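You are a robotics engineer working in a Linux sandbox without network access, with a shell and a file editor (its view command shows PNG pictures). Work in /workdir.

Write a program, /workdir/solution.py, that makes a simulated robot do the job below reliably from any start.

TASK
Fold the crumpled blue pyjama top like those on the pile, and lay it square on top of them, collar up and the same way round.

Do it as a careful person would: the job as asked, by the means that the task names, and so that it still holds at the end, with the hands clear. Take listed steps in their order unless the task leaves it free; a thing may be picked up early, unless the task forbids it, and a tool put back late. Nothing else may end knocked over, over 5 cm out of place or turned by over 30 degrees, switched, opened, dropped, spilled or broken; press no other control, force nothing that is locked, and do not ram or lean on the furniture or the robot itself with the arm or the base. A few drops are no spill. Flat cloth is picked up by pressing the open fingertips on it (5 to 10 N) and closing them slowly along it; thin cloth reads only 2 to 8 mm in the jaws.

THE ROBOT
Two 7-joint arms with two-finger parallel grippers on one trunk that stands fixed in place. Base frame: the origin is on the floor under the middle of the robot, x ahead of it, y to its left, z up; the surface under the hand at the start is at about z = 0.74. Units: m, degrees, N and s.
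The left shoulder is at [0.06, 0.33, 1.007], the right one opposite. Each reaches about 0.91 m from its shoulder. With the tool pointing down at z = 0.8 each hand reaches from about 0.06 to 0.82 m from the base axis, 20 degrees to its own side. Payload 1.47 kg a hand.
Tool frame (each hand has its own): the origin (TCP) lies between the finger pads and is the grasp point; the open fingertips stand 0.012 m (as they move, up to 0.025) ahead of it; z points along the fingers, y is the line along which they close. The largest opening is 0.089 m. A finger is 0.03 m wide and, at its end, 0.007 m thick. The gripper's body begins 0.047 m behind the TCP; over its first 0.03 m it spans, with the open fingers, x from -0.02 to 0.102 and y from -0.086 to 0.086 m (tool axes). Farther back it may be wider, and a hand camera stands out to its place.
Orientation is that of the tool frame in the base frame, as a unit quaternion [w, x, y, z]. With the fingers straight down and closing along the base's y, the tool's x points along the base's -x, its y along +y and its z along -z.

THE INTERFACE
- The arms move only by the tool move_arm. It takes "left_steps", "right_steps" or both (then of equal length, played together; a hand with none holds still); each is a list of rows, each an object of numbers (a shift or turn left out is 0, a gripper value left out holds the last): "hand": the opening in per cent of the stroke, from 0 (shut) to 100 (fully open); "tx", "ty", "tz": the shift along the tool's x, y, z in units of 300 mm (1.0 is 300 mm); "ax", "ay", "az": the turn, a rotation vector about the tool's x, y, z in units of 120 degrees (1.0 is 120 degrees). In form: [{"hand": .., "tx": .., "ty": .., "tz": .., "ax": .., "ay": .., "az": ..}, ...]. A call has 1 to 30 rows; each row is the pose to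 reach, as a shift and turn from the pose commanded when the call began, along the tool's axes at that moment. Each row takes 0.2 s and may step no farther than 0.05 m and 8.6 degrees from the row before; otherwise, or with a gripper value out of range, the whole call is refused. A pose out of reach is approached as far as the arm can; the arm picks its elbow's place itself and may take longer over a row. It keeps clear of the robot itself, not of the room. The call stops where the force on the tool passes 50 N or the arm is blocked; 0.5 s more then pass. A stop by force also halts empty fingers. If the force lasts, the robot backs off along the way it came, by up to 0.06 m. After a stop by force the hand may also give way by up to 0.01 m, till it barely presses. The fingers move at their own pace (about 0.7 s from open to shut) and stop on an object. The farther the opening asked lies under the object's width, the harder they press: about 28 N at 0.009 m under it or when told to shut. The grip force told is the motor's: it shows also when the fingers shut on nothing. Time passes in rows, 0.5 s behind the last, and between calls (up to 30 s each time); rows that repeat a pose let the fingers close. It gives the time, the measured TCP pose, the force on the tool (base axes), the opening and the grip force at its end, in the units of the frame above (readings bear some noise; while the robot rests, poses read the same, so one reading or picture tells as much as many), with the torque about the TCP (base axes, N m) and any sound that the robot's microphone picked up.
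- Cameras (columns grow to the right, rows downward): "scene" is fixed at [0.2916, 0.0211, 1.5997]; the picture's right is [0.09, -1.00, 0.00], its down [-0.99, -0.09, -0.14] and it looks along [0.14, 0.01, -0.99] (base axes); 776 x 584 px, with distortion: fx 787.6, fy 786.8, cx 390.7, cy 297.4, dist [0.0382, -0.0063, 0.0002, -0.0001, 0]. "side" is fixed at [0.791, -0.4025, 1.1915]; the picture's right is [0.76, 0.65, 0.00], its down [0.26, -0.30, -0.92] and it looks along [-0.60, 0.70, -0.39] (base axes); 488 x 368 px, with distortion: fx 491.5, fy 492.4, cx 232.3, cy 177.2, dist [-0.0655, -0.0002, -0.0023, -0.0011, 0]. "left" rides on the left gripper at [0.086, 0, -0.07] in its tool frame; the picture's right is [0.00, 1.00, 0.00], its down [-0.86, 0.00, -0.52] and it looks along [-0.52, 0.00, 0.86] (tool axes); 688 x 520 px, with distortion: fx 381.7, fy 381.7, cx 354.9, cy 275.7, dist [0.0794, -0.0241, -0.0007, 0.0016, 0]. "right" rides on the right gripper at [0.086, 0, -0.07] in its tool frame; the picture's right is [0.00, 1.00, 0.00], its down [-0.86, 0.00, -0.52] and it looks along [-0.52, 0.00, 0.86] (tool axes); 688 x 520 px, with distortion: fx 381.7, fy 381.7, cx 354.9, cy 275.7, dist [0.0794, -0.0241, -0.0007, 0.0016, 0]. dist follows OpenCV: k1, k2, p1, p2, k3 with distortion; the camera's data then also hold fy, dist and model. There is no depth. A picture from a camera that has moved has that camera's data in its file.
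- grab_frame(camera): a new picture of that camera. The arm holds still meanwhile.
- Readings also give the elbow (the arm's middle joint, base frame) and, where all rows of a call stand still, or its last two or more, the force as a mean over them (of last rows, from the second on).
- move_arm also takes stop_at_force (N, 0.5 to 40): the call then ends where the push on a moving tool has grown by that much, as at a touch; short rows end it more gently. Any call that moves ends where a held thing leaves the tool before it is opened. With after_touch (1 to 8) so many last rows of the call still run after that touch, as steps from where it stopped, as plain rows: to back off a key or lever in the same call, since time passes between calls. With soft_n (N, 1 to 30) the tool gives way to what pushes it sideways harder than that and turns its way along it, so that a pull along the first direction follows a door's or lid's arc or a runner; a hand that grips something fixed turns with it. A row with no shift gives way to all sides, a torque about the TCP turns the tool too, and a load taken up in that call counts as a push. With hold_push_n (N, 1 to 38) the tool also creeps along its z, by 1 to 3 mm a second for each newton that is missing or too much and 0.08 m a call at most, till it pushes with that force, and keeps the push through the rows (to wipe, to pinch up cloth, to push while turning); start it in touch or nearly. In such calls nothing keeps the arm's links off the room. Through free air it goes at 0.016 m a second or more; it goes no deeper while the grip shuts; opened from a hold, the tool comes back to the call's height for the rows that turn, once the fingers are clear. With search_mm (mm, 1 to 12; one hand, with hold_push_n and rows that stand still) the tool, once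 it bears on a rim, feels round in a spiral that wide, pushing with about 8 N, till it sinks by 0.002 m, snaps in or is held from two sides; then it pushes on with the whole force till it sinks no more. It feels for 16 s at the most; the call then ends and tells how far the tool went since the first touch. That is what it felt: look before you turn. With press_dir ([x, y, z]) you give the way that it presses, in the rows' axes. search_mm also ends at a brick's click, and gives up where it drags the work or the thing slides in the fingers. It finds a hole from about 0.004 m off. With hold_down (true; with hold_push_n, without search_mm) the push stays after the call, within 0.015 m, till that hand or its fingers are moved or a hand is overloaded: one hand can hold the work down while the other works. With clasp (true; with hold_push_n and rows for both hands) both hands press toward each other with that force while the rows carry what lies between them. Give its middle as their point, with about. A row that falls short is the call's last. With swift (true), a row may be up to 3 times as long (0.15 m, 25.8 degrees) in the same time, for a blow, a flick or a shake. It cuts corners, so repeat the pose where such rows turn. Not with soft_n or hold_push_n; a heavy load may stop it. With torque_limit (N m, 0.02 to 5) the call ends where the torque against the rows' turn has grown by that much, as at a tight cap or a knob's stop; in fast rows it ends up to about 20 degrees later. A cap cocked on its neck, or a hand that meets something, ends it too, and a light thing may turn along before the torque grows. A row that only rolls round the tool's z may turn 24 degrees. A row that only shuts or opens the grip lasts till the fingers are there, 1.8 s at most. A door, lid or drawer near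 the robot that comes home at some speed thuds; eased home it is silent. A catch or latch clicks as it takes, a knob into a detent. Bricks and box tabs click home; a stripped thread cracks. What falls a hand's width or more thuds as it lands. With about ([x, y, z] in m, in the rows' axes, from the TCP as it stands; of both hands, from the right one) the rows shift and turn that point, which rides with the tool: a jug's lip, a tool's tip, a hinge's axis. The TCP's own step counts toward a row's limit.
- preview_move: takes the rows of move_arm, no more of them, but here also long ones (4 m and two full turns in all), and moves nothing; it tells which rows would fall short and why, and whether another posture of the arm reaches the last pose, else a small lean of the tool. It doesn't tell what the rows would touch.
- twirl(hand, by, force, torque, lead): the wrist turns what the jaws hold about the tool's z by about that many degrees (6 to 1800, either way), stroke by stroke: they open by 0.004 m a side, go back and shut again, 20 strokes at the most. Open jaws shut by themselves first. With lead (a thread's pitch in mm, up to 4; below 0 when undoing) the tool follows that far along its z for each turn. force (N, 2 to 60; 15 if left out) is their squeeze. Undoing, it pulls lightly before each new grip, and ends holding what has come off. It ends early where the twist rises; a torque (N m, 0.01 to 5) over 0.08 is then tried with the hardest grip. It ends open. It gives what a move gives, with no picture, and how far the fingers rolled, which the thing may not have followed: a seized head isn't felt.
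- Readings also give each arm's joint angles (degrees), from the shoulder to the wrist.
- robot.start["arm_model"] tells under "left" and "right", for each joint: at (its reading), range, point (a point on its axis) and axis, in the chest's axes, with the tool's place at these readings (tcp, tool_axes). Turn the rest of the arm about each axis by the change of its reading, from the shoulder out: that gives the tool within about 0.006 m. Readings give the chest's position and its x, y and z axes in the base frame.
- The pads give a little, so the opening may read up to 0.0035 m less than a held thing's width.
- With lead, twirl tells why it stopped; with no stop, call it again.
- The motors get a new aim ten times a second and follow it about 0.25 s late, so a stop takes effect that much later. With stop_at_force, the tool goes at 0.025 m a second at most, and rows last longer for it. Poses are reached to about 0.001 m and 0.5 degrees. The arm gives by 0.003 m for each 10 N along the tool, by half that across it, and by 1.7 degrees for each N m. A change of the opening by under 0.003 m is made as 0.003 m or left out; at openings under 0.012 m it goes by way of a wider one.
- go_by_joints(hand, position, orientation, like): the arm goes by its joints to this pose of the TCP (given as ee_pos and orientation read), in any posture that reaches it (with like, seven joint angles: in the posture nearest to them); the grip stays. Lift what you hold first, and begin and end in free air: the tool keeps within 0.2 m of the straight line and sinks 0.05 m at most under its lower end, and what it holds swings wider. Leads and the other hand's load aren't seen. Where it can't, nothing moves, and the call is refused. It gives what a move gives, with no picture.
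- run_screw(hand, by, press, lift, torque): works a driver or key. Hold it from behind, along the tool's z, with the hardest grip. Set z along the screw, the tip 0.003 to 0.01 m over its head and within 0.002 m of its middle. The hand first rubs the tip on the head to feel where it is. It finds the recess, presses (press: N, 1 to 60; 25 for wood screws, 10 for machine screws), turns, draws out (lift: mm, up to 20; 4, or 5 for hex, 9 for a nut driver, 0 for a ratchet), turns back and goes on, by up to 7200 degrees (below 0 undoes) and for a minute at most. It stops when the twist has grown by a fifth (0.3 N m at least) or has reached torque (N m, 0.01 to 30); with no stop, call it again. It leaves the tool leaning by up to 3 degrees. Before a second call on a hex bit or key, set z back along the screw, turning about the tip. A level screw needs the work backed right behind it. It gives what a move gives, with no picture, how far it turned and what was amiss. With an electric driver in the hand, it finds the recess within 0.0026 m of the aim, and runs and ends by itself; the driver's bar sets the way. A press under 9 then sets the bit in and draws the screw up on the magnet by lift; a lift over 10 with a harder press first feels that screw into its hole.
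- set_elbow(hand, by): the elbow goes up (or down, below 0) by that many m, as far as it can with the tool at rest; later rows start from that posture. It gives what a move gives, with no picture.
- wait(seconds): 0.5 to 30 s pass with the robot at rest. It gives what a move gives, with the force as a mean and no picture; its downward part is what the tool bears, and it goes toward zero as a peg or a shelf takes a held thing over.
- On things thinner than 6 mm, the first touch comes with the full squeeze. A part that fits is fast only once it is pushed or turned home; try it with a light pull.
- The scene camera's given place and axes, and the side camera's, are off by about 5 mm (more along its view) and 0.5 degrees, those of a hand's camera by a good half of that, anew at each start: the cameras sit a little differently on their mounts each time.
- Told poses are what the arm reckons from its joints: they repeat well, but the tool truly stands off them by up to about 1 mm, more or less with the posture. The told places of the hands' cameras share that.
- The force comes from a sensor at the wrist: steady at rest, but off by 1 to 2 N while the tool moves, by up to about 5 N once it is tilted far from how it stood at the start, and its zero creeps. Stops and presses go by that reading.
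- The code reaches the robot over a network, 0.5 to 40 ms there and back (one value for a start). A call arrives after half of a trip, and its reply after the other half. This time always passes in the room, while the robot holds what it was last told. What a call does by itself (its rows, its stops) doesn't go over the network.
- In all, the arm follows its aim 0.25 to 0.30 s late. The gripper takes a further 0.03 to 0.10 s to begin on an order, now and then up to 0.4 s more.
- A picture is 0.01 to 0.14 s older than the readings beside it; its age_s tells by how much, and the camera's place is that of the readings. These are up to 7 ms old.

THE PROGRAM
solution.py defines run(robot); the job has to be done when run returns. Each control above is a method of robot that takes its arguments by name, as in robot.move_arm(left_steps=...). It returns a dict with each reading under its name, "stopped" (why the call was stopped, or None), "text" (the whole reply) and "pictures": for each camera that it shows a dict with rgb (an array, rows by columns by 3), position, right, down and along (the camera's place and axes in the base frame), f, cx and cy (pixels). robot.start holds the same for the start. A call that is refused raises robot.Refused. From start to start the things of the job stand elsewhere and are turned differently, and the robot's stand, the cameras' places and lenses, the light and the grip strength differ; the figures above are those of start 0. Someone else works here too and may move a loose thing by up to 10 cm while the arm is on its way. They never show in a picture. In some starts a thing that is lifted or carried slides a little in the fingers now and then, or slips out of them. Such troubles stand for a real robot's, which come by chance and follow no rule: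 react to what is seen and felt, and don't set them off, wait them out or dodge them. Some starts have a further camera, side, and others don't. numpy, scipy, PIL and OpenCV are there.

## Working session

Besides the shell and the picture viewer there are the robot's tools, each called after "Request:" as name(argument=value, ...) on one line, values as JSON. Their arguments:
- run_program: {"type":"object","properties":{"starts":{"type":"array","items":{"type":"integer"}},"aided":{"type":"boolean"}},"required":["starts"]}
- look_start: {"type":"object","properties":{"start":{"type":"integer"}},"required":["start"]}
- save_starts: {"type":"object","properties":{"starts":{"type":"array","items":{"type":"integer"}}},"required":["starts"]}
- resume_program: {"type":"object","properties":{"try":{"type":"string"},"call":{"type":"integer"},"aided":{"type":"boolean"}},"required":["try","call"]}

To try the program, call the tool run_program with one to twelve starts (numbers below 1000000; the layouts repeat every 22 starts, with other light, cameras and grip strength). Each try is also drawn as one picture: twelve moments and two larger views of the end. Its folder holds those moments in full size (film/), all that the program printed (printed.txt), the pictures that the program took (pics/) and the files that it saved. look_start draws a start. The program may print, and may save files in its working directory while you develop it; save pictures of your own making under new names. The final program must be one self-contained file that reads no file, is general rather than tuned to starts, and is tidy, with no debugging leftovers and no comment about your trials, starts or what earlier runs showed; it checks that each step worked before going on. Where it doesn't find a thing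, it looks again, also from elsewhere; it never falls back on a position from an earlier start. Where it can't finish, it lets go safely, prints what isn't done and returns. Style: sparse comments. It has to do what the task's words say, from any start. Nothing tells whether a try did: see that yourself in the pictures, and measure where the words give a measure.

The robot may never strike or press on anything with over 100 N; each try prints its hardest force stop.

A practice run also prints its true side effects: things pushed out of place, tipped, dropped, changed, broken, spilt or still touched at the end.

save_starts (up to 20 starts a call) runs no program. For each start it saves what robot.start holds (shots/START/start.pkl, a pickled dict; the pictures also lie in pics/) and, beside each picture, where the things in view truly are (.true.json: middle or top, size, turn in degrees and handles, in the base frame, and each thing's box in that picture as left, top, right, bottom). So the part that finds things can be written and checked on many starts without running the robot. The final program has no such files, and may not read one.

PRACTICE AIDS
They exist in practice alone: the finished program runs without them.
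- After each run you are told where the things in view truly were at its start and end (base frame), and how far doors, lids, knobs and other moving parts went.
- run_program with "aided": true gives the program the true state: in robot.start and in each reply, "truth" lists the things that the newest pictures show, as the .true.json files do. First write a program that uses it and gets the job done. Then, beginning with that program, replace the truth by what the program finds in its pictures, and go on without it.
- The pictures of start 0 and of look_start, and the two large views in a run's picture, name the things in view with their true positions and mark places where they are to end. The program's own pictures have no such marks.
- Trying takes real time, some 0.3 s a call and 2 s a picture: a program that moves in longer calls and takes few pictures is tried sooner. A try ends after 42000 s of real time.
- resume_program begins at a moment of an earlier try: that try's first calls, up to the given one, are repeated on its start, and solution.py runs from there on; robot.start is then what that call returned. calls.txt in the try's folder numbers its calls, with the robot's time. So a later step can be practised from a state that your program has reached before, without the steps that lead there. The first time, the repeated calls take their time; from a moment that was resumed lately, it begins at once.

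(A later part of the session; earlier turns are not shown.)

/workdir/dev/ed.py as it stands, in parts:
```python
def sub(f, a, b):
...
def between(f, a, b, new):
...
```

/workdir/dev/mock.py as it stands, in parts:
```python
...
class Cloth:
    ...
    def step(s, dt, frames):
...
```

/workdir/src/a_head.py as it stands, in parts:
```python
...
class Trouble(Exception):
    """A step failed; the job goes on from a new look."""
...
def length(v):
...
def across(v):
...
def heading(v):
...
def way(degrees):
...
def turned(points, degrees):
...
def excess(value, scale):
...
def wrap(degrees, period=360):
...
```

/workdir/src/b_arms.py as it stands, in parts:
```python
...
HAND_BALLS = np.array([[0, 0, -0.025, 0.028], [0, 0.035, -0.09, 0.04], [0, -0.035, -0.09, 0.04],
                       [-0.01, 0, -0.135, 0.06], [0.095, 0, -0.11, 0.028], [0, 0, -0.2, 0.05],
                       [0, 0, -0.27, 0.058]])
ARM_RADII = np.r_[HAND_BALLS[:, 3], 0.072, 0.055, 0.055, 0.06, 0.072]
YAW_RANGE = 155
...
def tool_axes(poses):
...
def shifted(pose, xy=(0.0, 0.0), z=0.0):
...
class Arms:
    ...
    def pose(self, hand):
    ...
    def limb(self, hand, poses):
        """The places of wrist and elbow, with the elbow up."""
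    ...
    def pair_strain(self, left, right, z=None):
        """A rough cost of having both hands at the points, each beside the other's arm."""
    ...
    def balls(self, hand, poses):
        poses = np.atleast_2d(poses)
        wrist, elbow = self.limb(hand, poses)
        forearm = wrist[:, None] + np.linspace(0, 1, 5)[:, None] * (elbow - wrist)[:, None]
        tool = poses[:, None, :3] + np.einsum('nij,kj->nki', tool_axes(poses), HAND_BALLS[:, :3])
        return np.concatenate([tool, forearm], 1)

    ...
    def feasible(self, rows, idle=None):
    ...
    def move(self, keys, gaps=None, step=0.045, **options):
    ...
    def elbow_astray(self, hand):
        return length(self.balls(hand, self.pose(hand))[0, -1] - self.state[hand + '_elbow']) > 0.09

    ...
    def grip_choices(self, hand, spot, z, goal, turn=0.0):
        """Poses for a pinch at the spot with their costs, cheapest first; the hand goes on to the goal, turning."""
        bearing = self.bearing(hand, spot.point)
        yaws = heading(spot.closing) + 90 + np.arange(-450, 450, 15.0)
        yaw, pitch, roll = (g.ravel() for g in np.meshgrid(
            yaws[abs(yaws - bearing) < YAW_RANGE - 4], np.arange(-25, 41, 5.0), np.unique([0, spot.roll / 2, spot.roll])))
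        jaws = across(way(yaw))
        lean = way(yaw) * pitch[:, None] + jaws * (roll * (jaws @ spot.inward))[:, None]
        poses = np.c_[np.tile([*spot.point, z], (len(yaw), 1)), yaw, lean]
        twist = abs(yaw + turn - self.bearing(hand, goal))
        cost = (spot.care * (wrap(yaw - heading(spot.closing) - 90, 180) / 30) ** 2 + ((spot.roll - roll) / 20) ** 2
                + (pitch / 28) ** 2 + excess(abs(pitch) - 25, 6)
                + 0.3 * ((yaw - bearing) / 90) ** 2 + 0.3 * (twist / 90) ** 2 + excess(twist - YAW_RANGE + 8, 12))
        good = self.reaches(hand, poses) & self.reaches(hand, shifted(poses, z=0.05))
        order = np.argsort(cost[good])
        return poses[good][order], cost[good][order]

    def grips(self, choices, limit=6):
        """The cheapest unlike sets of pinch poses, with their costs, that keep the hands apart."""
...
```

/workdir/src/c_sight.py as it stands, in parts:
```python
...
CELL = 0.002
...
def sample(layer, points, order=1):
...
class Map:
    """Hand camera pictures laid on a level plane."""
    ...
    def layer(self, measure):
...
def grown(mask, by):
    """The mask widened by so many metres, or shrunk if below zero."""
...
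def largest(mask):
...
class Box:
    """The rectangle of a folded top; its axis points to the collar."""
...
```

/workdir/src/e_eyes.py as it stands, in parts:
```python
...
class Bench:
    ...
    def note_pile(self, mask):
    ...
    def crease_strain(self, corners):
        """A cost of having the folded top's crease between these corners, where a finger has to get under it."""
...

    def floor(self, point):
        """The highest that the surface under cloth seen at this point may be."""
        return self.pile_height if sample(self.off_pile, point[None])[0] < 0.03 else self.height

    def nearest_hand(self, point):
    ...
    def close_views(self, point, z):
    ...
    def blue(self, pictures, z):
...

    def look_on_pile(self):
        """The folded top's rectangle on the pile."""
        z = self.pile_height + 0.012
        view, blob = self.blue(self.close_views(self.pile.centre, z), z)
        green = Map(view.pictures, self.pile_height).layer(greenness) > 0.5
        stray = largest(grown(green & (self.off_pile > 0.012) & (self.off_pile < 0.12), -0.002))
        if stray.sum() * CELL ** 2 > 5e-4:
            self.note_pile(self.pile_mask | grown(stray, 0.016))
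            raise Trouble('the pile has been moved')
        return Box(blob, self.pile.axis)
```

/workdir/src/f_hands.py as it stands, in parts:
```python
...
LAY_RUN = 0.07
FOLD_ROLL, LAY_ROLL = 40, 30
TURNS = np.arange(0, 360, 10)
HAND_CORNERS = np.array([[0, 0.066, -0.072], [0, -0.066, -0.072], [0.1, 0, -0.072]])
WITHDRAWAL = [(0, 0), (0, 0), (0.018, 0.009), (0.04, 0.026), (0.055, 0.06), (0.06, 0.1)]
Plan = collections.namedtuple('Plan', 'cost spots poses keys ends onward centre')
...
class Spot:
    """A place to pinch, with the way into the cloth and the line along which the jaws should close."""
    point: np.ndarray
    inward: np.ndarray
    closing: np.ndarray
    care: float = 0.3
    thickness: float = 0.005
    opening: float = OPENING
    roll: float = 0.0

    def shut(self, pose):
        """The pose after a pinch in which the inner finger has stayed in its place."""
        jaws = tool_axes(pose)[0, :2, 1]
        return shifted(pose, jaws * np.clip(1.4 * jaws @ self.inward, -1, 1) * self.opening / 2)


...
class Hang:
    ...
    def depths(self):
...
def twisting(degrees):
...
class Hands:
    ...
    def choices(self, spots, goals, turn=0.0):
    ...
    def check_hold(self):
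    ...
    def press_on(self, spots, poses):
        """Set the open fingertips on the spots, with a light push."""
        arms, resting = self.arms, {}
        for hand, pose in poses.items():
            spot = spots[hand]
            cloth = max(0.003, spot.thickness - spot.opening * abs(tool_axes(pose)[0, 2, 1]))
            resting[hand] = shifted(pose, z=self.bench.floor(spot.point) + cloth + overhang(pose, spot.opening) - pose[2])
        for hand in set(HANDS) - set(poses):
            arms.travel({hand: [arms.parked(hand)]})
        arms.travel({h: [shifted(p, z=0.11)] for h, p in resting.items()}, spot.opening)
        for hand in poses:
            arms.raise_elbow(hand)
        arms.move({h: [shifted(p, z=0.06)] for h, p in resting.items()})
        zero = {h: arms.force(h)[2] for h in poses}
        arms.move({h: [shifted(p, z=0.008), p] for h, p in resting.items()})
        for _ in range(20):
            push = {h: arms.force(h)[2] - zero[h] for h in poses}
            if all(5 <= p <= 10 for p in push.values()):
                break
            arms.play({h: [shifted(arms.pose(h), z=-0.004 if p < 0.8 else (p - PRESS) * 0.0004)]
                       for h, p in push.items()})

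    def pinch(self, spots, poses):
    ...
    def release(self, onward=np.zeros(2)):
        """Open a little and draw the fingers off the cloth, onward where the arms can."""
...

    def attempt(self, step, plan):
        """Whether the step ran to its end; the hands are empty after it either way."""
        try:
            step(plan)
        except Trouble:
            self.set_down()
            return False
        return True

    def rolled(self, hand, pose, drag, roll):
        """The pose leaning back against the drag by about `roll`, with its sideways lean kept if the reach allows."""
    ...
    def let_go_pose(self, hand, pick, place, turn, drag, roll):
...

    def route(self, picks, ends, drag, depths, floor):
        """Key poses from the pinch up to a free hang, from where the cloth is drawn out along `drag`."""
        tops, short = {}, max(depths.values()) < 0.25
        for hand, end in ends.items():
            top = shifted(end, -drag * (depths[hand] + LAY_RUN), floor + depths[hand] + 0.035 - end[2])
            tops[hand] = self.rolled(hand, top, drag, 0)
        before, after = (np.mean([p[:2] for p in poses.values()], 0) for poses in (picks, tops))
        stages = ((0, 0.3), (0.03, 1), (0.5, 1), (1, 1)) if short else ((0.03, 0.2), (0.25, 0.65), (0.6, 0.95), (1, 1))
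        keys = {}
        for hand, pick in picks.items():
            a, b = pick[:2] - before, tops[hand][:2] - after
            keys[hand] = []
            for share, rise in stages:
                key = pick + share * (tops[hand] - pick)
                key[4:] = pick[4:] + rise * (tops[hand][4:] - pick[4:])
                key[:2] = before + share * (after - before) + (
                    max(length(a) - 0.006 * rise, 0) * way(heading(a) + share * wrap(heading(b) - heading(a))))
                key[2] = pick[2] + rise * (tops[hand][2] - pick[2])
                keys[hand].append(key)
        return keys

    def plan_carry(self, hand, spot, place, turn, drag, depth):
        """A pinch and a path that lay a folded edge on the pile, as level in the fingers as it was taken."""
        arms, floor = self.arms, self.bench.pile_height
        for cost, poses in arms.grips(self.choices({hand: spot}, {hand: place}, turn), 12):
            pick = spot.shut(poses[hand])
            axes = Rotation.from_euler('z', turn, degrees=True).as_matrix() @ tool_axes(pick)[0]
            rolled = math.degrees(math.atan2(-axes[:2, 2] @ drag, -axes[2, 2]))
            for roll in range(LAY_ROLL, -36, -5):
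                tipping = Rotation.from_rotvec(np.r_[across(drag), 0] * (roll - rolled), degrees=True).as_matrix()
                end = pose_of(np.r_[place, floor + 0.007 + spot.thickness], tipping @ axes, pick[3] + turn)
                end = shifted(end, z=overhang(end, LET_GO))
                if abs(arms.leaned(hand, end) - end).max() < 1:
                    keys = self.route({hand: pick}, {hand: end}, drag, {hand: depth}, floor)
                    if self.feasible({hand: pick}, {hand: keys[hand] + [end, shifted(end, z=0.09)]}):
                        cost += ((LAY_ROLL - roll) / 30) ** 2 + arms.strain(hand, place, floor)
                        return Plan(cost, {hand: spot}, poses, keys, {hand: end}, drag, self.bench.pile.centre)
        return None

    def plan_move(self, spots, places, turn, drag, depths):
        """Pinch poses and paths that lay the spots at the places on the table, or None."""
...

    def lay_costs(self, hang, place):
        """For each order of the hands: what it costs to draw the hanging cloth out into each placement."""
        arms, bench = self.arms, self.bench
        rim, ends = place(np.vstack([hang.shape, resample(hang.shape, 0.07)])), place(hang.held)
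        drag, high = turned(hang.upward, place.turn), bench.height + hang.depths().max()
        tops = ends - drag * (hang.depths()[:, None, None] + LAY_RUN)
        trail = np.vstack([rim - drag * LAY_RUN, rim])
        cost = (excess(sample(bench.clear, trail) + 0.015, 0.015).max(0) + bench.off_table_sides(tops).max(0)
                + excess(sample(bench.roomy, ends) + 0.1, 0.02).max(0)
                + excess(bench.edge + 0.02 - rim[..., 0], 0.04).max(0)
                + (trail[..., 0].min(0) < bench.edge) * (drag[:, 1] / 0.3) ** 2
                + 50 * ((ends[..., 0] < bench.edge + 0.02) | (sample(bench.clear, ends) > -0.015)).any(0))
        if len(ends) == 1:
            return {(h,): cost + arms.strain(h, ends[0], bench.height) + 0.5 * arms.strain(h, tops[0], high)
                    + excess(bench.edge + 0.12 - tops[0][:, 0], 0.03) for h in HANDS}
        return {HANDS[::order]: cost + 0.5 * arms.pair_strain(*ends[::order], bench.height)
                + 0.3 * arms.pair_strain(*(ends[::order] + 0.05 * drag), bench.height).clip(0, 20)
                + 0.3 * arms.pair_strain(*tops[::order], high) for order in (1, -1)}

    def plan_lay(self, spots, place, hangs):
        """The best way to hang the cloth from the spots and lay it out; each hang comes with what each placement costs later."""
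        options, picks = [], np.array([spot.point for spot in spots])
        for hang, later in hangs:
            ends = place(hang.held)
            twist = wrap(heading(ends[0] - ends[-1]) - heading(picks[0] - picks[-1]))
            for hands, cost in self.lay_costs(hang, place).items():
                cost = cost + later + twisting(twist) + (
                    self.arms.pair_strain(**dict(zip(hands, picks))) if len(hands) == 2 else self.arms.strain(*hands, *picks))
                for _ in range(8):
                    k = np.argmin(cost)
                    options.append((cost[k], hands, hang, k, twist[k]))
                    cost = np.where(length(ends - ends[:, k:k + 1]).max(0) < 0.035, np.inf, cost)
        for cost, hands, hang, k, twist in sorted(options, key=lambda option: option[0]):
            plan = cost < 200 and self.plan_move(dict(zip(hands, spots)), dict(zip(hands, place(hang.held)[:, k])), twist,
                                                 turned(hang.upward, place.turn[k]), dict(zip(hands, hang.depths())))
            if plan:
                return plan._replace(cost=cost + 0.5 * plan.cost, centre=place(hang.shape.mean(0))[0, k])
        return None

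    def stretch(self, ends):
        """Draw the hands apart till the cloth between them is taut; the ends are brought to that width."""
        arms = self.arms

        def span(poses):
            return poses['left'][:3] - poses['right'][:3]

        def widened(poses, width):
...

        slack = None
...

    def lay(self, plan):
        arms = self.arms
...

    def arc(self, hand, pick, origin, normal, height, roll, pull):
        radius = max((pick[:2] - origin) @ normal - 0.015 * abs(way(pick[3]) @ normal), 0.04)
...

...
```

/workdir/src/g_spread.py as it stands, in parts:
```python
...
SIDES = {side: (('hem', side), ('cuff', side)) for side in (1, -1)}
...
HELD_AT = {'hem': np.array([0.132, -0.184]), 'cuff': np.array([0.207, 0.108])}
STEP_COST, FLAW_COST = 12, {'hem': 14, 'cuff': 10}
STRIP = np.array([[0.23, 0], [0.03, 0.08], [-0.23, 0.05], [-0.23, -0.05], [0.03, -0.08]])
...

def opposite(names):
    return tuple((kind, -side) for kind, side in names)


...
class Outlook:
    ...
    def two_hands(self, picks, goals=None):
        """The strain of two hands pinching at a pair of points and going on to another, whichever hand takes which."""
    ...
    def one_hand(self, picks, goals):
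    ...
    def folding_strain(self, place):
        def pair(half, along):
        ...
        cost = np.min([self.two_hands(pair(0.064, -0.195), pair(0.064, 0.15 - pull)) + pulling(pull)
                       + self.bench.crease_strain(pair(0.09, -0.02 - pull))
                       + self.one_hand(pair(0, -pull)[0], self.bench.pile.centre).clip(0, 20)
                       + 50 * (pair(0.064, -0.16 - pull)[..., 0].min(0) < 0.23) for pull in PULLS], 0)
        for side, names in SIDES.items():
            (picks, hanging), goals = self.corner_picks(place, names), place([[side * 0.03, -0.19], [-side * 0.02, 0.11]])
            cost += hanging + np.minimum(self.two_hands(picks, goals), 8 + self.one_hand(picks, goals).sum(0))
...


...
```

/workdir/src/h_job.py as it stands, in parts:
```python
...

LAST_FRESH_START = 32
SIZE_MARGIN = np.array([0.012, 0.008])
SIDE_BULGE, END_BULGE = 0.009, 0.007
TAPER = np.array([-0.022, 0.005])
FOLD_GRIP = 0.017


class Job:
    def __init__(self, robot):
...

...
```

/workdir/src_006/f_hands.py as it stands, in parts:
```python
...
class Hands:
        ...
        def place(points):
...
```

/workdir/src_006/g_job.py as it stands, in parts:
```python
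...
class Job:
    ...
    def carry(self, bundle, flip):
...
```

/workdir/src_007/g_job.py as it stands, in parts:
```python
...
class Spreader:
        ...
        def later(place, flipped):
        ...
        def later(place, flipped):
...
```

```bash
cd /workdir; cat runs/014_start0/log.txt | cut -c1-260 | tail -50; ls runs/014_start0; cat dev/runmock.py; sed -n 1,200p dev/mock.py
```

```text
   truth {'centre': [0.604, 0.065, 0.754], 'corners': [[0.729, 0.004, 0.747], [0.664, 0.187, 0.751], [0.485, 0.104, 0.767], [0.547, -0.049, 0.751]], 'top_z': 0.781, 'own_corners': [[0.706, 0.095, 0.745], [0.682, 0.126, 0.745], [0.579, 0.117, 0.753], [0.609, 0.
BOX centre [0.613, 0.065] axis 19.2 w 0.179 l 0.212 fill 0.96 spill 0.005
ACT cost 2.6  L(0.496,0.096 109 23,8) R(0.541,-0.032 -71 8,13) -> L(0.527,0.013 92 -30,-1) R(0.530,-0.121 -88 -30,9) on 2 keys 4 r54
   #12 220.5s r74 move15 L [0.486, 0.094, 0.884] F[0.6, 0.2, -1.2] g49.9 q[38, 2, -4, 133, -35, 34, 171] R [0.536, -0.037, 0.882] F[0.0, 0.1, -0.2] g49.9 q[2, 16, 28, 118, 0, 33, 99] 
   #13 221.4s r79 move2 L [0.487, 0.092, 0.835] F[0.5, 0.1, -0.8] g49.9 q[51, 9, -18, 134, -37, 26, 175] R [0.538, -0.037, 0.831] F[-0.3, 0.2, -0.1] g49.9 q[4, 22, 26, 120, -3, 26, 101] 
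   #14 222.6s r100 move3 L [0.488, 0.092, 0.775] F[0.5, 0.3, -1.0] g49.9 q[65, 21, -33, 134, -29, 16, 172] R [0.537, -0.038, 0.771] F[-0.1, 0.2, 0.4] g49.9 q[7, 29, 22, 120, -7, 18, 103] 
   #15 223.3s r121 move1 L [0.487, 0.092, 0.773] F[-1.9, 1.6, 3.3] g50.4 q[65, 21, -33, 134, -29, 15, 172] R [0.537, -0.038, 0.77] F[-1.6, -0.7, 5.6] g50.4 q[7, 29, 21, 120, -7, 18, 103] 
   #16 224.1s r141 move1 L [0.487, 0.092, 0.772] F[-2.4, 1.2, 4.1] g50.4 q[67, 22, -34, 135, -26, 14, 170] R [0.538, -0.038, 0.77] F[-2.2, -1.2, 7.3] g50.4 q[7, 29, 21, 120, -7, 18, 103] 
   #17 224.8s r162 move1 L [0.487, 0.091, 0.771] F[-2.4, 1.2, 3.9] g50.8 q[69, 23, -36, 135, -24, 14, 168] R [0.538, -0.038, 0.77] F[-2.3, -1.0, 7.0] g50.4 q[7, 29, 21, 120, -7, 18, 103] 
   #18 225.6s r184 move1 L [0.486, 0.09, 0.77] F[-2.4, 0.5, 4.2] g50.8 q[69, 23, -36, 135, -24, 14, 168] R [0.538, -0.038, 0.77] F[-2.3, -1.2, 7.4] g50.4 q[7, 29, 21, 120, -7, 18, 103] 
   #19 227.1s r246 move5 L [0.511, 0.097, 0.769] F[-2.0, -1.3, 9.1] g8.0 q[69, 26, -38, 132, -14, 12, 159] R [0.561, -0.03, 0.77] F[-2.4, -0.6, 6.9] g7.1 q[7, 33, 22, 115, -9, 20, 104] 
   #20 229.1s r320 move6 L [0.513, 0.096, 0.976] F[-0.2, 0.0, -0.1] g6.9 q[56, 8, -31, 106, 4, 66, 132] R [0.565, -0.025, 0.976] F[0.6, 0.4, 0.7] g6.4 q[9, 45, 27, 54, 2, 99, 103] 
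PICS up 24
   #25 231.3s r395 move8 L [0.276, 0.001, 0.983] F[0.8, 0.3, -0.1] g6.9 q[72, -15, -14, 129, -3, 65, 151] R [0.29, -0.127, 0.978] F[0.7, 0.4, 0.2] g6.4 q[-3, -18, 27, 131, 25, 88, 103] 
PICS top 27
   #28 233.4s r481 move7 L [0.54, 0.013, 0.789] F[0.9, -0.9, 0.2] g6.9 q[37, 58, -18, 60, 27, 92, 108] R [0.543, -0.124, 0.789] F[0.3, 0.8, -0.5] g6.4 q[0, 46, 22, 82, 1, 79, 107] 
   #29 236.6s r547 move6 L [0.596, 0.016, 0.892] F[0.6, -0.8, 0.9] g26.0 q[33, 53, -19, 50, 27, 96, 109] R [0.602, -0.123, 0.89] F[0.4, 0.1, -0.3] g26.5 q[3, 52, 21, 54, 1, 99, 108] 
   #30 240.7s r562 move14 L [0.377, 0.079, 1.242] F[0.3, 0.1, -1.1] g88.3 q[59, -18, -8, 94, -19, 92, 48] R [0.385, -0.189, 1.244] F[0.0, 0.1, 0.0] g88.8 q[-7, -20, 25, 89, 0, 103, 17] 
FOUND blue top pics 2 z 0.754 area 0.0395 centre [0.442, -0.058] long [0.269]
   truth {'centre': [0.454, -0.054, 0.754], 'corners': [[0.549, -0.139, 0.757], [0.552, 0.029, 0.758], [0.339, 0.032, 0.747], [0.345, -0.156, 0.744]], 'top_z': 0.773, 'own_corners': [[0.365, -0.077, 0.75], [0.379, -0.013, 0.754], [0.436, 0.008, 0.75], [0.448, 
BOX centre [0.44, -0.058] axis -178.8 w 0.179 l 0.231 fill 0.96 spill 0.005
FLIPPED at call 32
   #33 243.2s r573 move7 L [0.46, 0.351, 1.185] F[0.2, -0.3, -0.3] g88.3 q[53, -17, -44, 92, -11, 99, 8] 
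   #34 245.1s r581 move7 R [0.372, 0.052, 1.08] F[-0.1, -0.1, -0.3] g88.8 q[-4, -12, 56, 110, -5, 64, 54] 
   #36 246.9s r589 move6 R [0.383, -0.163, 1.08] F[0.1, 0.2, 0.0] g88.8 q[-4, -20, 30, 115, 1, 87, 23] 
   #38 247.7s r593 move1 L [0.461, 0.349, 1.185] F[0.3, -0.1, -0.4] g88.3 q[53, -16, -44, 91, -11, 99, 7] 
   #39 250.2s r602 move5 R [0.442, -0.147, 0.881] F[0.0, 0.0, -0.1] g49.9 q[-2, -4, 24, 138, 19, 43, 6] 
   #40 251.2s r606 move2 R [0.442, -0.147, 0.83] F[0.2, 0.3, 0.2] g49.9 q[-2, 2, 24, 141, 18, 33, 5] 
   #41 252.3s r624 move3 R [0.442, -0.147, 0.769] F[-0.3, 0.2, 0.3] g49.9 q[-1, 12, 23, 142, 16, 23, 5] 
   #42 253.0s r653 move1 R [0.442, -0.147, 0.768] F[-2.1, -0.5, 4.9] g49.9 q[0, 13, 23, 142, 15, 22, 6] 
   #43 253.8s r677 move1 R [0.442, -0.148, 0.768] F[-3.1, -1.2, 6.9] g50.4 q[0, 13, 23, 142, 15, 22, 6] 
   #44 255.3s r736 move5 R [0.444, -0.124, 0.77] F[-0.2, -3.4, 11.4] g6.4 q[2, 14, 22, 140, 13, 22, 10] 
   #45 256.8s r781 move2 R [0.441, -0.111, 0.843] F[0.0, 0.1, -0.2] g4.8 q[-4, 2, 28, 139, 31, 34, -2] 
PICS drag 47
   #48 258.2s r820 move4 R [0.446, -0.268, 0.863] F[0.2, 0.1, -0.6] g4.8 q[-15, -4, 15, 141, 29, 47, -22] 
PICS drag 50
   #51 259.4s r860 move3 R [0.449, -0.368, 0.857] F[0.4, 0.5, -0.4] g4.8 q[-23, 0, 6, 136, 28, 54, -38] 
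PICS drag 53
   #54 260.2s r887 move1 R [0.45, -0.401, 0.83] F[0.4, 0.3, -0.1] g4.4 q[-26, 8, 3, 132, 32, 57, -47] 
PICS drag 56
   #57 262.3s r925 move6 R [0.451, -0.462, 0.931] F[0.2, -0.1, -0.2] g23.7 q[-30, 3, -1, 120, 26, 75, -44] 
   #58 263.1s r927 move1 L [0.46, 0.35, 1.185] F[0.5, 0.0, -0.2] g88.3 q[53, -16, -44, 92, -11, 99, 8] 
   #59 265.2s r932 move8 R [0.385, -0.203, 1.117] F[0.6, -0.3, -0.5] g88.8 q[-21, -23, 37, 109, 5, 96, 12] 
   #61 267.6s r937 move5 R [0.388, -0.428, 1.117] F[0.2, 0.3, -0.1] g88.8 q[-30, -16, 8, 107, 7, 99, -22] 
   #63 271.1s r946 move10 L [0.377, -0.069, 1.243] F[0.3, 0.2, -0.8] g88.3 q[64, 3, -3, 73, -20, 92, 58] R [0.386, -0.449, 1.244] F[0.0, 0.2, -0.1] g88.8 q[-34, -17, 5, 88, 10, 107, -25] 
FOUND blue top pics 4 z 0.792 area 0.0488 centre [0.437, -0.265] long [0.337]
   truth {'centre': [0.446, -0.259, 0.782], 'corners': [[0.531, -0.158, 0.761], [0.453, -0.092, 0.75], [0.371, -0.421, 0.781], [0.477, -0.4, 0.801]], 'top_z': 0.832, 'own_corners': [[0.364, -0.167, 0.75], [0.42, -0.114, 0.752], [0.454, -0.138, 0.754], [0.394, 
BOX centre [0.443, -0.259] axis 51.0 w 0.212 l 0.279 fill 0.83 spill 0.029
   place fault 10.85 off [-0.002, 0.058] 49.4 out [0.003, 0.13] in [0.103, 0.07] motif [-0.044, -0.059]
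END 271.1 {'name': 'blue pyjama top', 'centre': [0.446, -0.259, 0.782], 'corners': [[0.531, -0.158, 0.761], [0.453, -0.092, 0.75], [0.371, -0.421, 0.781], [0.477, -0.4, 0.801]], 'top_z': 0.832, 'own_corners': [[0.364, -0.167, 0.75], [0.42, -0.114, 0.752], [0.4
calls.txt
film.png
log.txt
m01.npz
m01_pile.png
m02.npz
m02_blue.png
m03_act.png
m04.npz
m04_blue.png
m05.npz
m05_blue.png
printed.txt
solution.py
import sys,os,shutil,time,glob
sys.path.insert(0,'/workdir/dev')
os.environ['OMP_NUM_THREADS']='1';os.environ['OPENBLAS_NUM_THREADS']='1'
from mock import *
from sheet import sheet
cv2.setNumThreads(1)
src=open(sys.argv[1]).read()
for k in map(int,sys.argv[2].split(',')):
    d=f'/workdir/mock/{k}'; shutil.rmtree(d,ignore_errors=True); os.makedirs(d)
    g={}; exec(compile(src,sys.argv[1],'exec'),g); g['_LAST']['dir']=d
    m=Mock(k,int(sys.argv[3]) if len(sys.argv)>3 else 0); t=time.time(); g['run'](m)
    log=open(d+'/log.txt').read()
    print(k,f'real {time.time()-t:.0f} sim {m.t:.0f} awake {m.awake:.0f} acts',log.count('ACT'),'downs',log.count('SET DOWN'),'ikwarn',len(m.warn),m.warn[:1],flush=True)
    fs=sorted(glob.glob(d+'/m*act.png'))+sorted(glob.glob(d+'/m*blue.png'))[-1:]
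    if fs: sheet([cv2.imread(f) for f in fs],6,320,d+'/sheet.png',[os.path.basename(f) for f in fs])
"""A crude offline stand-in: kinematic arms, one-layer PBD cloth, flat-shaded pictures."""
import sys, pickle, json, math, time, os
sys.path.insert(0, '/workdir/dev')
import numpy as np, cv2
from scipy.spatial.transform import Rotation as Rot
from scipy.spatial import Delaunay
from kin import Chain
from tools import project

HALF = np.array([[0, -0.208], [0.155, -0.208], [0.157, 0.046], [0.196, 0.038], [0.241, 0.113], [0.14, 0.175], [0.05, 0.215], [0, 0.205]])
PAT = np.vstack([HALF, HALF[-2:0:-1] * [-1, 1]])


class Cloth:
    def __init__(s, centre, xe, pile, rng):
        s.xe, s.pile = xe, pile
        rim = np.vstack([np.linspace(a, b, max(1, round(np.linalg.norm(b - a) / 0.03)) + 1)[:-1] for a, b in zip(PAT, np.roll(PAT, -1, 0))])
        g = np.array([[x + (j % 2) * 0.015, y] for j, y in enumerate(np.arange(-0.19, 0.22, 0.026)) for x in np.arange(-0.27, 0.27, 0.03)])
        P32 = PAT.astype(np.float32)
        g = g[[cv2.pointPolygonTest(P32, (float(p[0]), float(p[1])), True) > 0.014 for p in g]]
        s.uv = np.vstack([rim, g])
        T = Delaunay(s.uv).simplices
        s.T = T[[cv2.pointPolygonTest(P32, tuple(map(float, s.uv[t].mean(0))), True) > 0.001 for t in T]]
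        E = np.unique(np.sort(np.vstack([s.T[:, [0, 1]], s.T[:, [1, 2]], s.T[:, [0, 2]]]), 1), axis=0)
        s.sets = []
        left = list(map(tuple, E))
        while left:
            used, cur, rest = set(), [], []
            for a, b in left:
                if a in used or b in used: rest.append((a, b))
                else: cur.append((a, b)); used |= {a, b}
            c = np.array(cur); s.sets.append((c[:, 0], c[:, 1], np.linalg.norm(s.uv[c[:, 0]] - s.uv[c[:, 1]], axis=1)))
            left = rest
        s.D = np.linalg.norm(s.uv[:, None] - s.uv, axis=2)
        s.nb = np.argwhere((s.D > 0.045) & (s.D < 0.065) & (np.arange(len(s.uv))[:, None] < np.arange(len(s.uv))))
        s.nbl = s.D[s.nb[:, 0], s.nb[:, 1]]
        p = s.uv.copy()
        if os.environ.get('FLAT'): p = p @ np.array([[0, 1], [-1, 0]]) * [float(os.environ['FLAT']), 1]; centre = np.array([min(xe + 0.26, 0.62), max(0, pile[1] + 0.38)]) + p.mean(0)
        for k in range(0 if os.environ.get('FLAT') else 3):
            a = rng.uniform(0, 6.28); n = np.array([np.cos(a), np.sin(a)]); o = np.quantile(p @ n, 0.72)
            p = p - 2 * np.maximum(p @ n - o, 0)[:, None] * n
        s.x = np.c_[p - p.mean(0) + centre, np.full(len(p), 0.742)]
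        s.v = np.zeros_like(s.x); s.pins = {}; s.calm = 0

    def floor(s, x):
        f = np.where(x[:, 0] > s.xe, 0.742, 0.0)
        return np.where((abs(x[:, 0] - s.pile[0]) < 0.115) & (abs(x[:, 1] - s.pile[1]) < 0.095), 0.784, f)

    def step(s, dt, frames):
        if not s.pins and s.calm > 15: return
        w = np.ones(len(s.x)); x0 = s.x.copy()
        s.v[:, 2] -= 9.8 * dt; s.v *= 0.93
        x = s.x + s.v * dt
        for h, (idx, loc) in s.pins.items():
            p, R = frames[h]; x[idx] = p + loc @ R.T; w[idx] = 0
        for it in range(3):
            for a, b, l in s.sets:
                d = x[b] - x[a]; n = np.sqrt((d * d).sum(1)) + 1e-9
                c = d * ((n - l) / n / (w[a] + w[b] + 1e-9))[:, None]
                x[a] += c * w[a, None]; x[b] -= c * w[b, None]
            for h, (idx, loc) in s.pins.items():
                d = x - x[idx[0]]; n = np.sqrt((d * d).sum(1)) + 1e-9
                x -= d * (np.maximum(n - s.D[idx[0]] - 0.005, 0) / n * w)[:, None]
        a, b = s.nb.T; d = x[b] - x[a]; n = np.sqrt((d * d).sum(1)) + 1e-9
        c = d * (0.03 * (n - s.nbl) / n)[:, None]
        for k in range(3): x[:, k] += w * (np.bincount(a, c[:, k], len(x)) - np.bincount(b, c[:, k], len(x)))
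        f = s.floor(x); pen = f - x[:, 2]; hit = (pen > 0) & (w > 0)
        side = hit & (pen > 0.05)
        x[side, 0] = s.xe - 1e-4
        hit &= ~side
        x[hit, 2] = f[hit]
        d = x[hit, :2] - x0[hit, :2]; n = np.linalg.norm(d, axis=1) + 1e-9
        x[hit, :2] -= d * np.minimum(1, 0.7 * np.minimum(pen[hit], 0.003) / n)[:, None]
        s.v = (x - x0) / dt; s.x = x
        s.calm = s.calm + 1 if (abs(s.v).max() < 0.03 or not s.pins) else 0
        if s.pins: s.calm = -45


class Mock:
    class Refused(Exception): pass

    def __init__(s, k, seed=0):
        s.start = pickle.load(open(f'/workdir/shots/{k}/start.pkl', 'rb'))
        things = {t['name']: t for f in ('scene', 'left', 'right', 'side') if os.path.exists(f'/workdir/shots/{k}/pics/000_{f}.true.json') for t in json.load(open(f'/workdir/shots/{k}/pics/000_{f}.true.json'))['things']}
        s.pile = np.array(things['folded green pyjama top']['centre'][:2]); s.xe = s.pile[0] - 0.2
        s.cloth = Cloth(np.array(things['blue pyjama top']['centre'][:2]), s.xe, s.pile, np.random.default_rng(seed + k))
        s.ch = {h: Chain(s.start['arm_model'][h], np.array(s.start['chest position'])) for h in ('left', 'right')}
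        s.q = {h: np.radians(s.start[h + '_joint angles']) for h in s.ch}
        s.p = {h: np.array(s.start[h + '_ee_pos']) for h in s.ch}
        s.R = {h: Rot.from_quat(np.roll(s.start[h + '_orientation'], -1)).as_matrix() for h in s.ch}
        s.gap = {h: 0.089 for h in s.ch}; s.t = 0; s.awake = 0; s.warn = []
        s.cam = s.start['pictures']['left']
        s.start = {**s.start, 'truth': s.truth()}

    def truth(s):
        c = s.cloth
        near = lambda p: c.x[np.argmin(np.linalg.norm(c.uv - p, axis=1))].round(3).tolist()
        return [dict(name='blue pyjama top', centre=c.x.mean(0).tolist(), own_corners=[near(p) for p in ([-0.155, -0.215], [0.155, -0.215], [0.22, 0.08], [-0.22, 0.08])], neck=near([0, 0.203]), lies_open=0, top_z=0),
                dict(name='folded green pyjama top', centre=[*s.pile, 0.771], yaw=-90)]

    def tip(s, h):
        return s.p[h] + s.R[h][:, 2] * (0.025 - 0.013 * (s.gap[h] / 0.089) ** 2)

    def push(s, h):
        t = s.tip(h); low = t[2] - abs(s.R[h][2, :2]) @ [0.015, s.gap[h] / 2 + 0.007]
        on = np.linalg.norm(s.cloth.x - t, axis=1).min() < 0.03 and h not in s.cloth.pins
        return max(0, s.cloth.floor(t[None])[0] - 0.002 + 0.003 * on - low) / 0.00035

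    def reply(s, stopped=None):
        r = dict(stopped=stopped, text='', time_s=round(s.t, 1), pictures={}, truth=s.truth())
        F = {h: np.array([0, 0, s.push(h)]) for h in s.ch}
        if len(s.cloth.pins) == 2:
            a, b = (s.cloth.pins[h][0] for h in s.ch); d = s.tip('left') - s.tip('right')
            T = max(0, np.linalg.norm(d) - s.cloth.D[np.ix_(a, b)].min()) * 100 * d / np.linalg.norm(d)
            F['left'] = F['left'] - T; F['right'] = F['right'] + T
        for h in s.ch:
            pts = s.ch[h].fk(s.q[h])[2]
            r.update({h + '_ee_pos': s.p[h].round(4).tolist(), h + '_orientation': np.roll(Rot.from_matrix(s.R[h]).as_quat(), 1).round(4).tolist(),
                      h + '_ft_force': F[h].round(1).tolist(), h + '_finger_gap': max(s.gap[h], 0.004 * (h in s.cloth.pins)), h + '_finger_force': 0,
                      h + '_joint angles': np.degrees(s.q[h]).round(1).tolist(), h + '_elbow': pts[3].tolist()})
        return r

    def advance(s, goal, gaps, n=20):
        old = {h: (s.p[h], s.R[h]) for h in s.ch}
        for i in range(1, n + 1):
            for h, (p, R) in goal.items():
                s.p[h] = old[h][0] + (p - old[h][0]) * i / n
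                s.R[h] = old[h][1] @ Rot.from_rotvec(Rot.from_matrix(old[h][1].T @ R).as_rotvec() * i / n).as_matrix() if s.cloth.pins or i == n else s.R[h]
            s.cloth.step(0.01, {h: (s.p[h], s.R[h]) for h in s.ch})
        s.t += n * 0.01; s.awake += n * 0.01 * (s.cloth.calm <= 15)
        for h, g in gaps.items():
            if g < 0.004 <= s.gap[h]:
                t = s.tip(h); loc = (s.cloth.x - t) @ s.R[h]
                idx = np.flatnonzero((np.linalg.norm(s.cloth.x - t, axis=1) < 0.027))
                if len(idx):
                    idx = idx[np.argsort(np.linalg.norm(loc[idx], axis=1))]
                    s.cloth.pins[h] = (idx, (s.cloth.x[idx] - s.p[h]) @ s.R[h] * [1, 0.5, 1])
                    s.cloth.pins[h] = tuple(v[:1] for v in s.cloth.pins[h])
            if g > 0.012: s.cloth.pins.pop(h, None)
            s.gap[h] = g

    def move_arm(s, left_steps=None, right_steps=None, stop_at_force=None, **kw):
        steps = {h: v for h, v in (('left', left_steps), ('right', right_steps)) if v}
        json.dumps(steps)
        n = {len(v) for v in steps.values()}
        assert len(n) == 1 and 1 <= min(n) <= 30, n
        base = {h: (s.p[h].copy(), s.R[h].copy()) for h in steps}
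        for i in range(min(n)):
            goal, gaps = {}, {}
            for h, rows in steps.items():
                r = rows[i]
                p = base[h][0] + base[h][1] @ (0.3 * np.array([r.get(k, 0) for k in ('tx', 'ty', 'tz')]))
                R = base[h][1] @ Rot.from_rotvec(120 * np.array([r.get(k, 0) for k in ('ax', 'ay', 'az')]), degrees=True).as_matrix()
                assert np.linalg.norm(p - s.p[h]) <= 0.0501 and np.degrees(Rot.from_matrix(s.R[h].T @ R).magnitude()) <= 8.6, 'step'
                s.q[h], e = s.ch[h].ik(p, R, s.q[h], n=20)
                if e > 0.008: s.warn.append((round(s.t, 1), h, round(e, 3), p.round(2).tolist(), np.degrees(s.q[h]).round().tolist()))
                goal[h] = (p, R)
                if 'hand' in r:
                    assert 0 <= r['hand'] <= 100
                    gaps[h] = r['hand'] * 0.00089
            s.advance(goal, gaps)
            f = max(s.push(h) for h in steps)
            if f > (stop_at_force or 50): return s.reply('force')
        s.advance({}, {}, 50)
        return s.reply()

    def go_by_joints(s, hand, position, orientation, like=None):
        R = Rot.from_quat(np.roll(orientation, -1)).as_matrix()
        q, e = s.ch[hand].ik(np.array(position), R, np.radians(like), rest=np.radians(like))
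        if e > 0.01: raise s.Refused('reach')
        s.q[hand], s.p[hand], s.R[hand] = q, np.array(position), R; s.t += 3
        return s.reply()

    def set_elbow(s, hand, by):
        q = s.q[hand].copy(); q[2] = 0
        s.q[hand], e = s.ch[hand].ik(s.p[hand], s.R[hand], s.q[hand], rest=q); s.t += 1
        return s.reply()

    def wait(s, seconds):
        s.advance({}, {}, int(seconds * 100))
        return s.reply()

    def grab_frame(s, camera):
        h = camera; R = s.R[h]
        pic = {k: s.cam[k] for k in ('f', 'fy', 'cx', 'cy', 'dist')}
        pic.update(position=s.p[h] + R @ [0.086, 0, -0.07], right=R @ [0, 1, 0], down=R @ [-0.857, 0, -0.515], along=R @ [-0.515, 0, 0.857])
        im = np.zeros(s.cam['rgb'].shape, np.uint8); im[:] = (70, 72, 70)

        def poly(P, col, fine=True):
            P = np.array(P, float)
            if fine: P = np.vstack([np.linspace(a, b, 30) for a, b in zip(P, np.roll(P, -1, 0))])
            cv2.fillPoly(im, [np.int32(np.clip(project(pic, P), -3000, 3000) * 8)], col, cv2.LINE_AA, 3)
        px, py = s.pile
        poly([[s.xe, py - 0.275, 0.74], [s.xe + 0.72, py - 0.275, 0.74], [s.xe + 0.72, py + 1.025, 0.74], [s.xe, py + 1.025, 0.74]], (190, 155, 115))
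        poly([[s.xe + 0.52, py + 0.7, 0.76], [s.xe + 0.7, py + 0.7, 0.76], [s.xe + 0.7, py + 1, 0.76], [s.xe + 0.52, py + 1, 0.76]], (120, 120, 120))
        poly([[px + a, py + b, 0.782] for a, b in ((-0.1145, -0.0945), (0.095, -0.0945), (0.1145, -0.055), (0.103, 0), (0.1145, 0.055), (0.095, 0.0945), (-0.1145, 0.0945))], (80, 115, 75))
        uv = project(pic, s.cloth.x)
        for t in s.cloth.T:
            if (s.cloth.x[t, 2] > 0.73).any(): cv2.fillConvexPoly(im, np.int32(uv[t] * 8), (70, 90, 140), cv2.LINE_AA, 3)
        c = s.cloth
```

```bash
cd /workdir; cp -r src src_011; cat > /tmp/e1.py <<'E'
import sys; sys.path.insert(0,'/workdir/dev')
from ed import *
# arms: upper arm balls
sub('b_arms.py',"ARM_RADII = np.r_[HAND_BALLS[:, 3], 0.072, 0.055, 0.055, 0.06, 0.072]","ARM_RADII = np.r_[HAND_BALLS[:, 3], 0.072, 0.055, 0.055, 0.06, 0.072, 0.06, 0.08]")
sub('b_arms.py',"""        tool = poses[:, None, :3] + np.einsum('nij,kj->nki', tool_axes(poses), HAND_BALLS[:, :3])
        return np.concatenate([tool, forearm], 1)""","""        upper = elbow[:, None] + np.array([[0.5], [1]]) * (self.shoulder[hand] - elbow)[:, None]
        tool = poses[:, None, :3] + np.einsum('nij,kj->nki', tool_axes(poses), HAND_BALLS[:, :3])
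        return np.concatenate([tool, forearm, upper], 1)""")
sub('b_arms.py',"length(self.balls(hand, self.pose(hand))[0, -1] - self.state[hand + '_elbow'])","length(self.limb(hand, self.pose(hand)[None])[1][0] - self.state[hand + '_elbow'])")
sub('b_arms.py',"+ (pitch / 28) ** 2 + excess(abs(pitch) - 25, 6)","+ ((pitch - way(yaw) @ spot.lean) / 28) ** 2 + excess(abs(pitch) - 25, 6)")
# eyes
sub('e_eyes.py','''    def floor(self, point):
        """The highest that the surface under cloth seen at this point may be."""
        return self.pile_height if sample(self.off_pile, point[None])[0] < 0.03 else self.height
''','''    def pile_strain(self, points):
        """A cost of pinching right beside the pile."""
        return excess(0.045 - sample(self.off_pile, points), 0.012).max(0)

    def floor(self, point, doubt=0.0):
        """The height of the surface under a point; within `doubt` of the pile it is the pile's."""
        return self.pile_height if sample(self.off_pile, point[None])[0] < doubt else self.height
''')
between('e_eyes.py','    def look_on_pile(self):',None,'''    def look_closely(self, axis):
        """The folded top's rectangle, on the table or on the pile."""
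        z = self.floor(self.middle, 0.03) + 0.012
        view, blob = self.blue(self.close_views(self.middle, z), z)
        if self.floor(blob.centre, 0.03) != self.floor(self.middle, 0.03):
            view, blob = self.blue(view.pictures, self.floor(blob.centre, 0.03) + 0.012)
        self.middle = blob.centre
        green = Map(view.pictures, self.pile_height).layer(greenness) > 0.5
        stray = largest(grown(green & (self.off_pile > 0.012) & (self.off_pile < 0.12), -0.002))
        if stray.sum() * CELL ** 2 > 5e-4 and self.floor(blob.centre, 0.03) > self.height:
            self.note_pile(self.pile_mask | grown(stray, 0.016))
            raise Trouble('the pile has been moved')
        return Box(blob, axis)
''')
# hands
sub('f_hands.py',"HAND_CORNERS = np.array([[0, 0.066, -0.072], [0, -0.066, -0.072], [0.1, 0, -0.072]])",
"HAND_CORNERS = np.array([[0, 0.066, -0.072], [0, -0.066, -0.072], [0.1, 0, -0.072],\n                         [0, 0.028, -0.018], [0, -0.028, -0.018]])")
sub('f_hands.py',"    roll: float = 0.0\n","    roll: float = 0.0\n    lean: tuple = (0.0, 0.0)\n")
sub('f_hands.py',"z=self.bench.floor(spot.point) + cloth","z=self.bench.floor(spot.point, 0.03) + cloth")
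sub('f_hands.py','''    def attempt(self, step, plan):
        """Whether the step ran to its end; the hands are empty after it either way."""
        try:
            step(plan)''','''    def attempt(self, step, plan):
        """Whether the step ran to its end; the hands are empty after it either way."""
        try:
            step(plan)''')
between('f_hands.py','    def route(self,','        before, after =','''    def top_pose(self, hand, end, drag, depth, floor, run):
        """The pose in which the cloth hangs free, before it is drawn out along `drag` to the end."""
        return self.rolled(hand, shifted(end, -drag * (depth + run), floor + depth + 0.035 - end[2]), drag, 0)

    def route(self, picks, tops, short):
        """Key poses from the pinch up to the free hang."""
''')
between('f_hands.py','    def plan_carry(self, hand','    def lay_costs(','''    def plan_move(self, spots, places, turn, drag, depths, floor, run=LAY_RUN):
        """Pinch poses and paths that lay the spots at the places, or None."""
        for cost, poses in self.arms.grips(self.choices(spots, places, turn)):
            picks = {h: spots[h].shut(p) for h, p in poses.items()}
            for roll in (LAY_ROLL, LAY_ROLL / 2, 0):
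                ends = {h: self.let_go_pose(h, p, np.r_[places[h], floor + 0.007 + spots[h].thickness], turn, drag, roll)
                        for h, p in picks.items()}
                tops = {h: self.top_pose(h, end, drag, depths[h], floor, run) for h, end in ends.items()}
                keys = self.route(picks, tops, max(depths.values()) < 0.25)
                if self.feasible(picks, {h: keys[h] + [ends[h], shifted(ends[h], z=0.09)] for h in keys}):
                    return Plan(cost, spots, poses, keys, ends, drag, None)
        return None

''')
between('f_hands.py','    def plan_lay(self','        options, picks =','''    def lay_plans(self, spots, place, hangs):
        """Ways to hang the cloth from the spots and lay it out, the best first.

        Each hang comes with what each placement costs later.
        """
''')
between('f_hands.py','            plan = cost < 200','    def stretch(','''            plan = cost < 200 and self.plan_move(
                dict(zip(hands, spots)), dict(zip(hands, place(hang.held)[:, k])), twist,
                turned(hang.upward, place.turn[k]), dict(zip(hands, hang.depths())), self.bench.height)
            if plan:
                yield plan._replace(cost=cost + 0.5 * plan.cost, centre=place(hang.shape.mean(0))[0, k])

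    def plan_lay(self, spots, place, hangs):
        return next(self.lay_plans(spots, place, hangs), None)

''')
between('f_hands.py','    def lay(self, plan):','    def arc(','''    def carry(self, plan, taut=False):
        arms = self.arms
        self.pinch(plan.spots, plan.poses)
        arms.move(plan.keys)
        self.check_hold()
        ends = self.stretch(plan.ends) if taut else plan.ends
        arms.move({h: [end] for h, end in ends.items()})
        self.check_hold()
        self.bench.middle = plan.centre
        self.release(plan.onward)

    def lay(self, plan):
        self.carry(plan, len(plan.ends) == 2)

''')
# outlook
sub('g_spread.py',"""                       + self.bench.crease_strain(pair(0.09, -0.02 - pull))
                       + self.one_hand(pair(0, -pull)[0], self.bench.pile.centre).clip(0, 20)
""","""                       + self.bench.crease_strain(pair(0.09, -0.02 - pull))
                       + np.minimum(carrying(self.arms, self.bench, *pair(0.068, -pull)),
                                    TURNING_COST + self.two_hands(pair(0.068, -pull)).clip(0, 20))
""")
sub('g_spread.py',"""        for side, names in SIDES.items():
            (picks, hanging)""","""        cost += self.bench.pile_strain(place([[0.07, -0.195], [0, -0.195], [-0.07, -0.195]]))
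        for side, names in SIDES.items():
            (picks, hanging)""")
sub('g_spread.py',"STEP_COST, FLAW_COST = 12, {'hem': 14, 'cuff': 10}","STEP_COST, TURNING_COST, FLAW_COST = 12, 5, {'hem': 14, 'cuff': 10}")
sub('g_spread.py','''def opposite(names):''','''def carrying(arms, bench, left, right):
    """A rough cost of taking the folded top at these points and turning it to the pile's way."""
    twist = wrap(heading(across(bench.pile.axis)) - heading(left - right))
    return arms.pair_strain(left, right) + twisting(twist) + excess(abs(twist) - 90, 6)


def opposite(names):''')
# job
between('h_job.py','LAST_FRESH_START = 32','class Job','''SIDE_BULGE, END_BULGE = 0.009, 0.007
TAPER = np.array([-0.022, 0.005])


''')
E
python /tmp/e1.py; grep -n "LAST_FRESH\|SIZE_MARGIN\|size()\|leeway" src/*.py
```

```text
src/h_job.py:17:        return np.array([self.bench.pile.length, self.bench.pile.width]) + SIZE_MARGIN
src/h_job.py:19:    def leeway(self):
src/h_job.py:21:        return np.interp(self.hands.pinches, [14, LAST_FRESH_START], [1.0, 1.3])
src/h_job.py:58:        half_widths = (self.size()[1] + TAPER) / 2
src/h_job.py:79:        return self.plan_half(fit.place([0, HEM_LINE]), way(fit.turn + 90), self.size()[1] + TAPER[0],
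src/h_job.py:80:                              fit.place([0, COLLAR_LINE + END_BULGE - self.size()[0]])) is not None
src/h_job.py:84:        misfit = max(abs(length(sides[0] - sides[1]) + 0.004 - self.size()[1]) / 0.021, strip.spill / 0.024,
src/h_job.py:86:        if misfit > self.leeway() and self.hands.pinches < LAST_FRESH_START:
src/h_job.py:92:            upper = max(self.size()[0], strip.length / 2 + 0.012) - END_BULGE
src/h_job.py:121:        return max(abs([bundle.length, bundle.width] - self.size()).max() / 0.021,
src/h_job.py:128:        pile, half = self.bench.pile, self.size() / 2
src/h_job.py:138:            if self.shape_fault(bundle) > 1.8 - 0.3 * min(tries, 2) and self.hands.pinches < LAST_FRESH_START:
src/h_job.py:145:            if max(self.shape_fault(bundle), self.place_fault(bundle)) < max(self.leeway(), 1 + 0.07 * tries):
src/h_job.py:164:            if self.hands.pinches >= LAST_FRESH_START:
```

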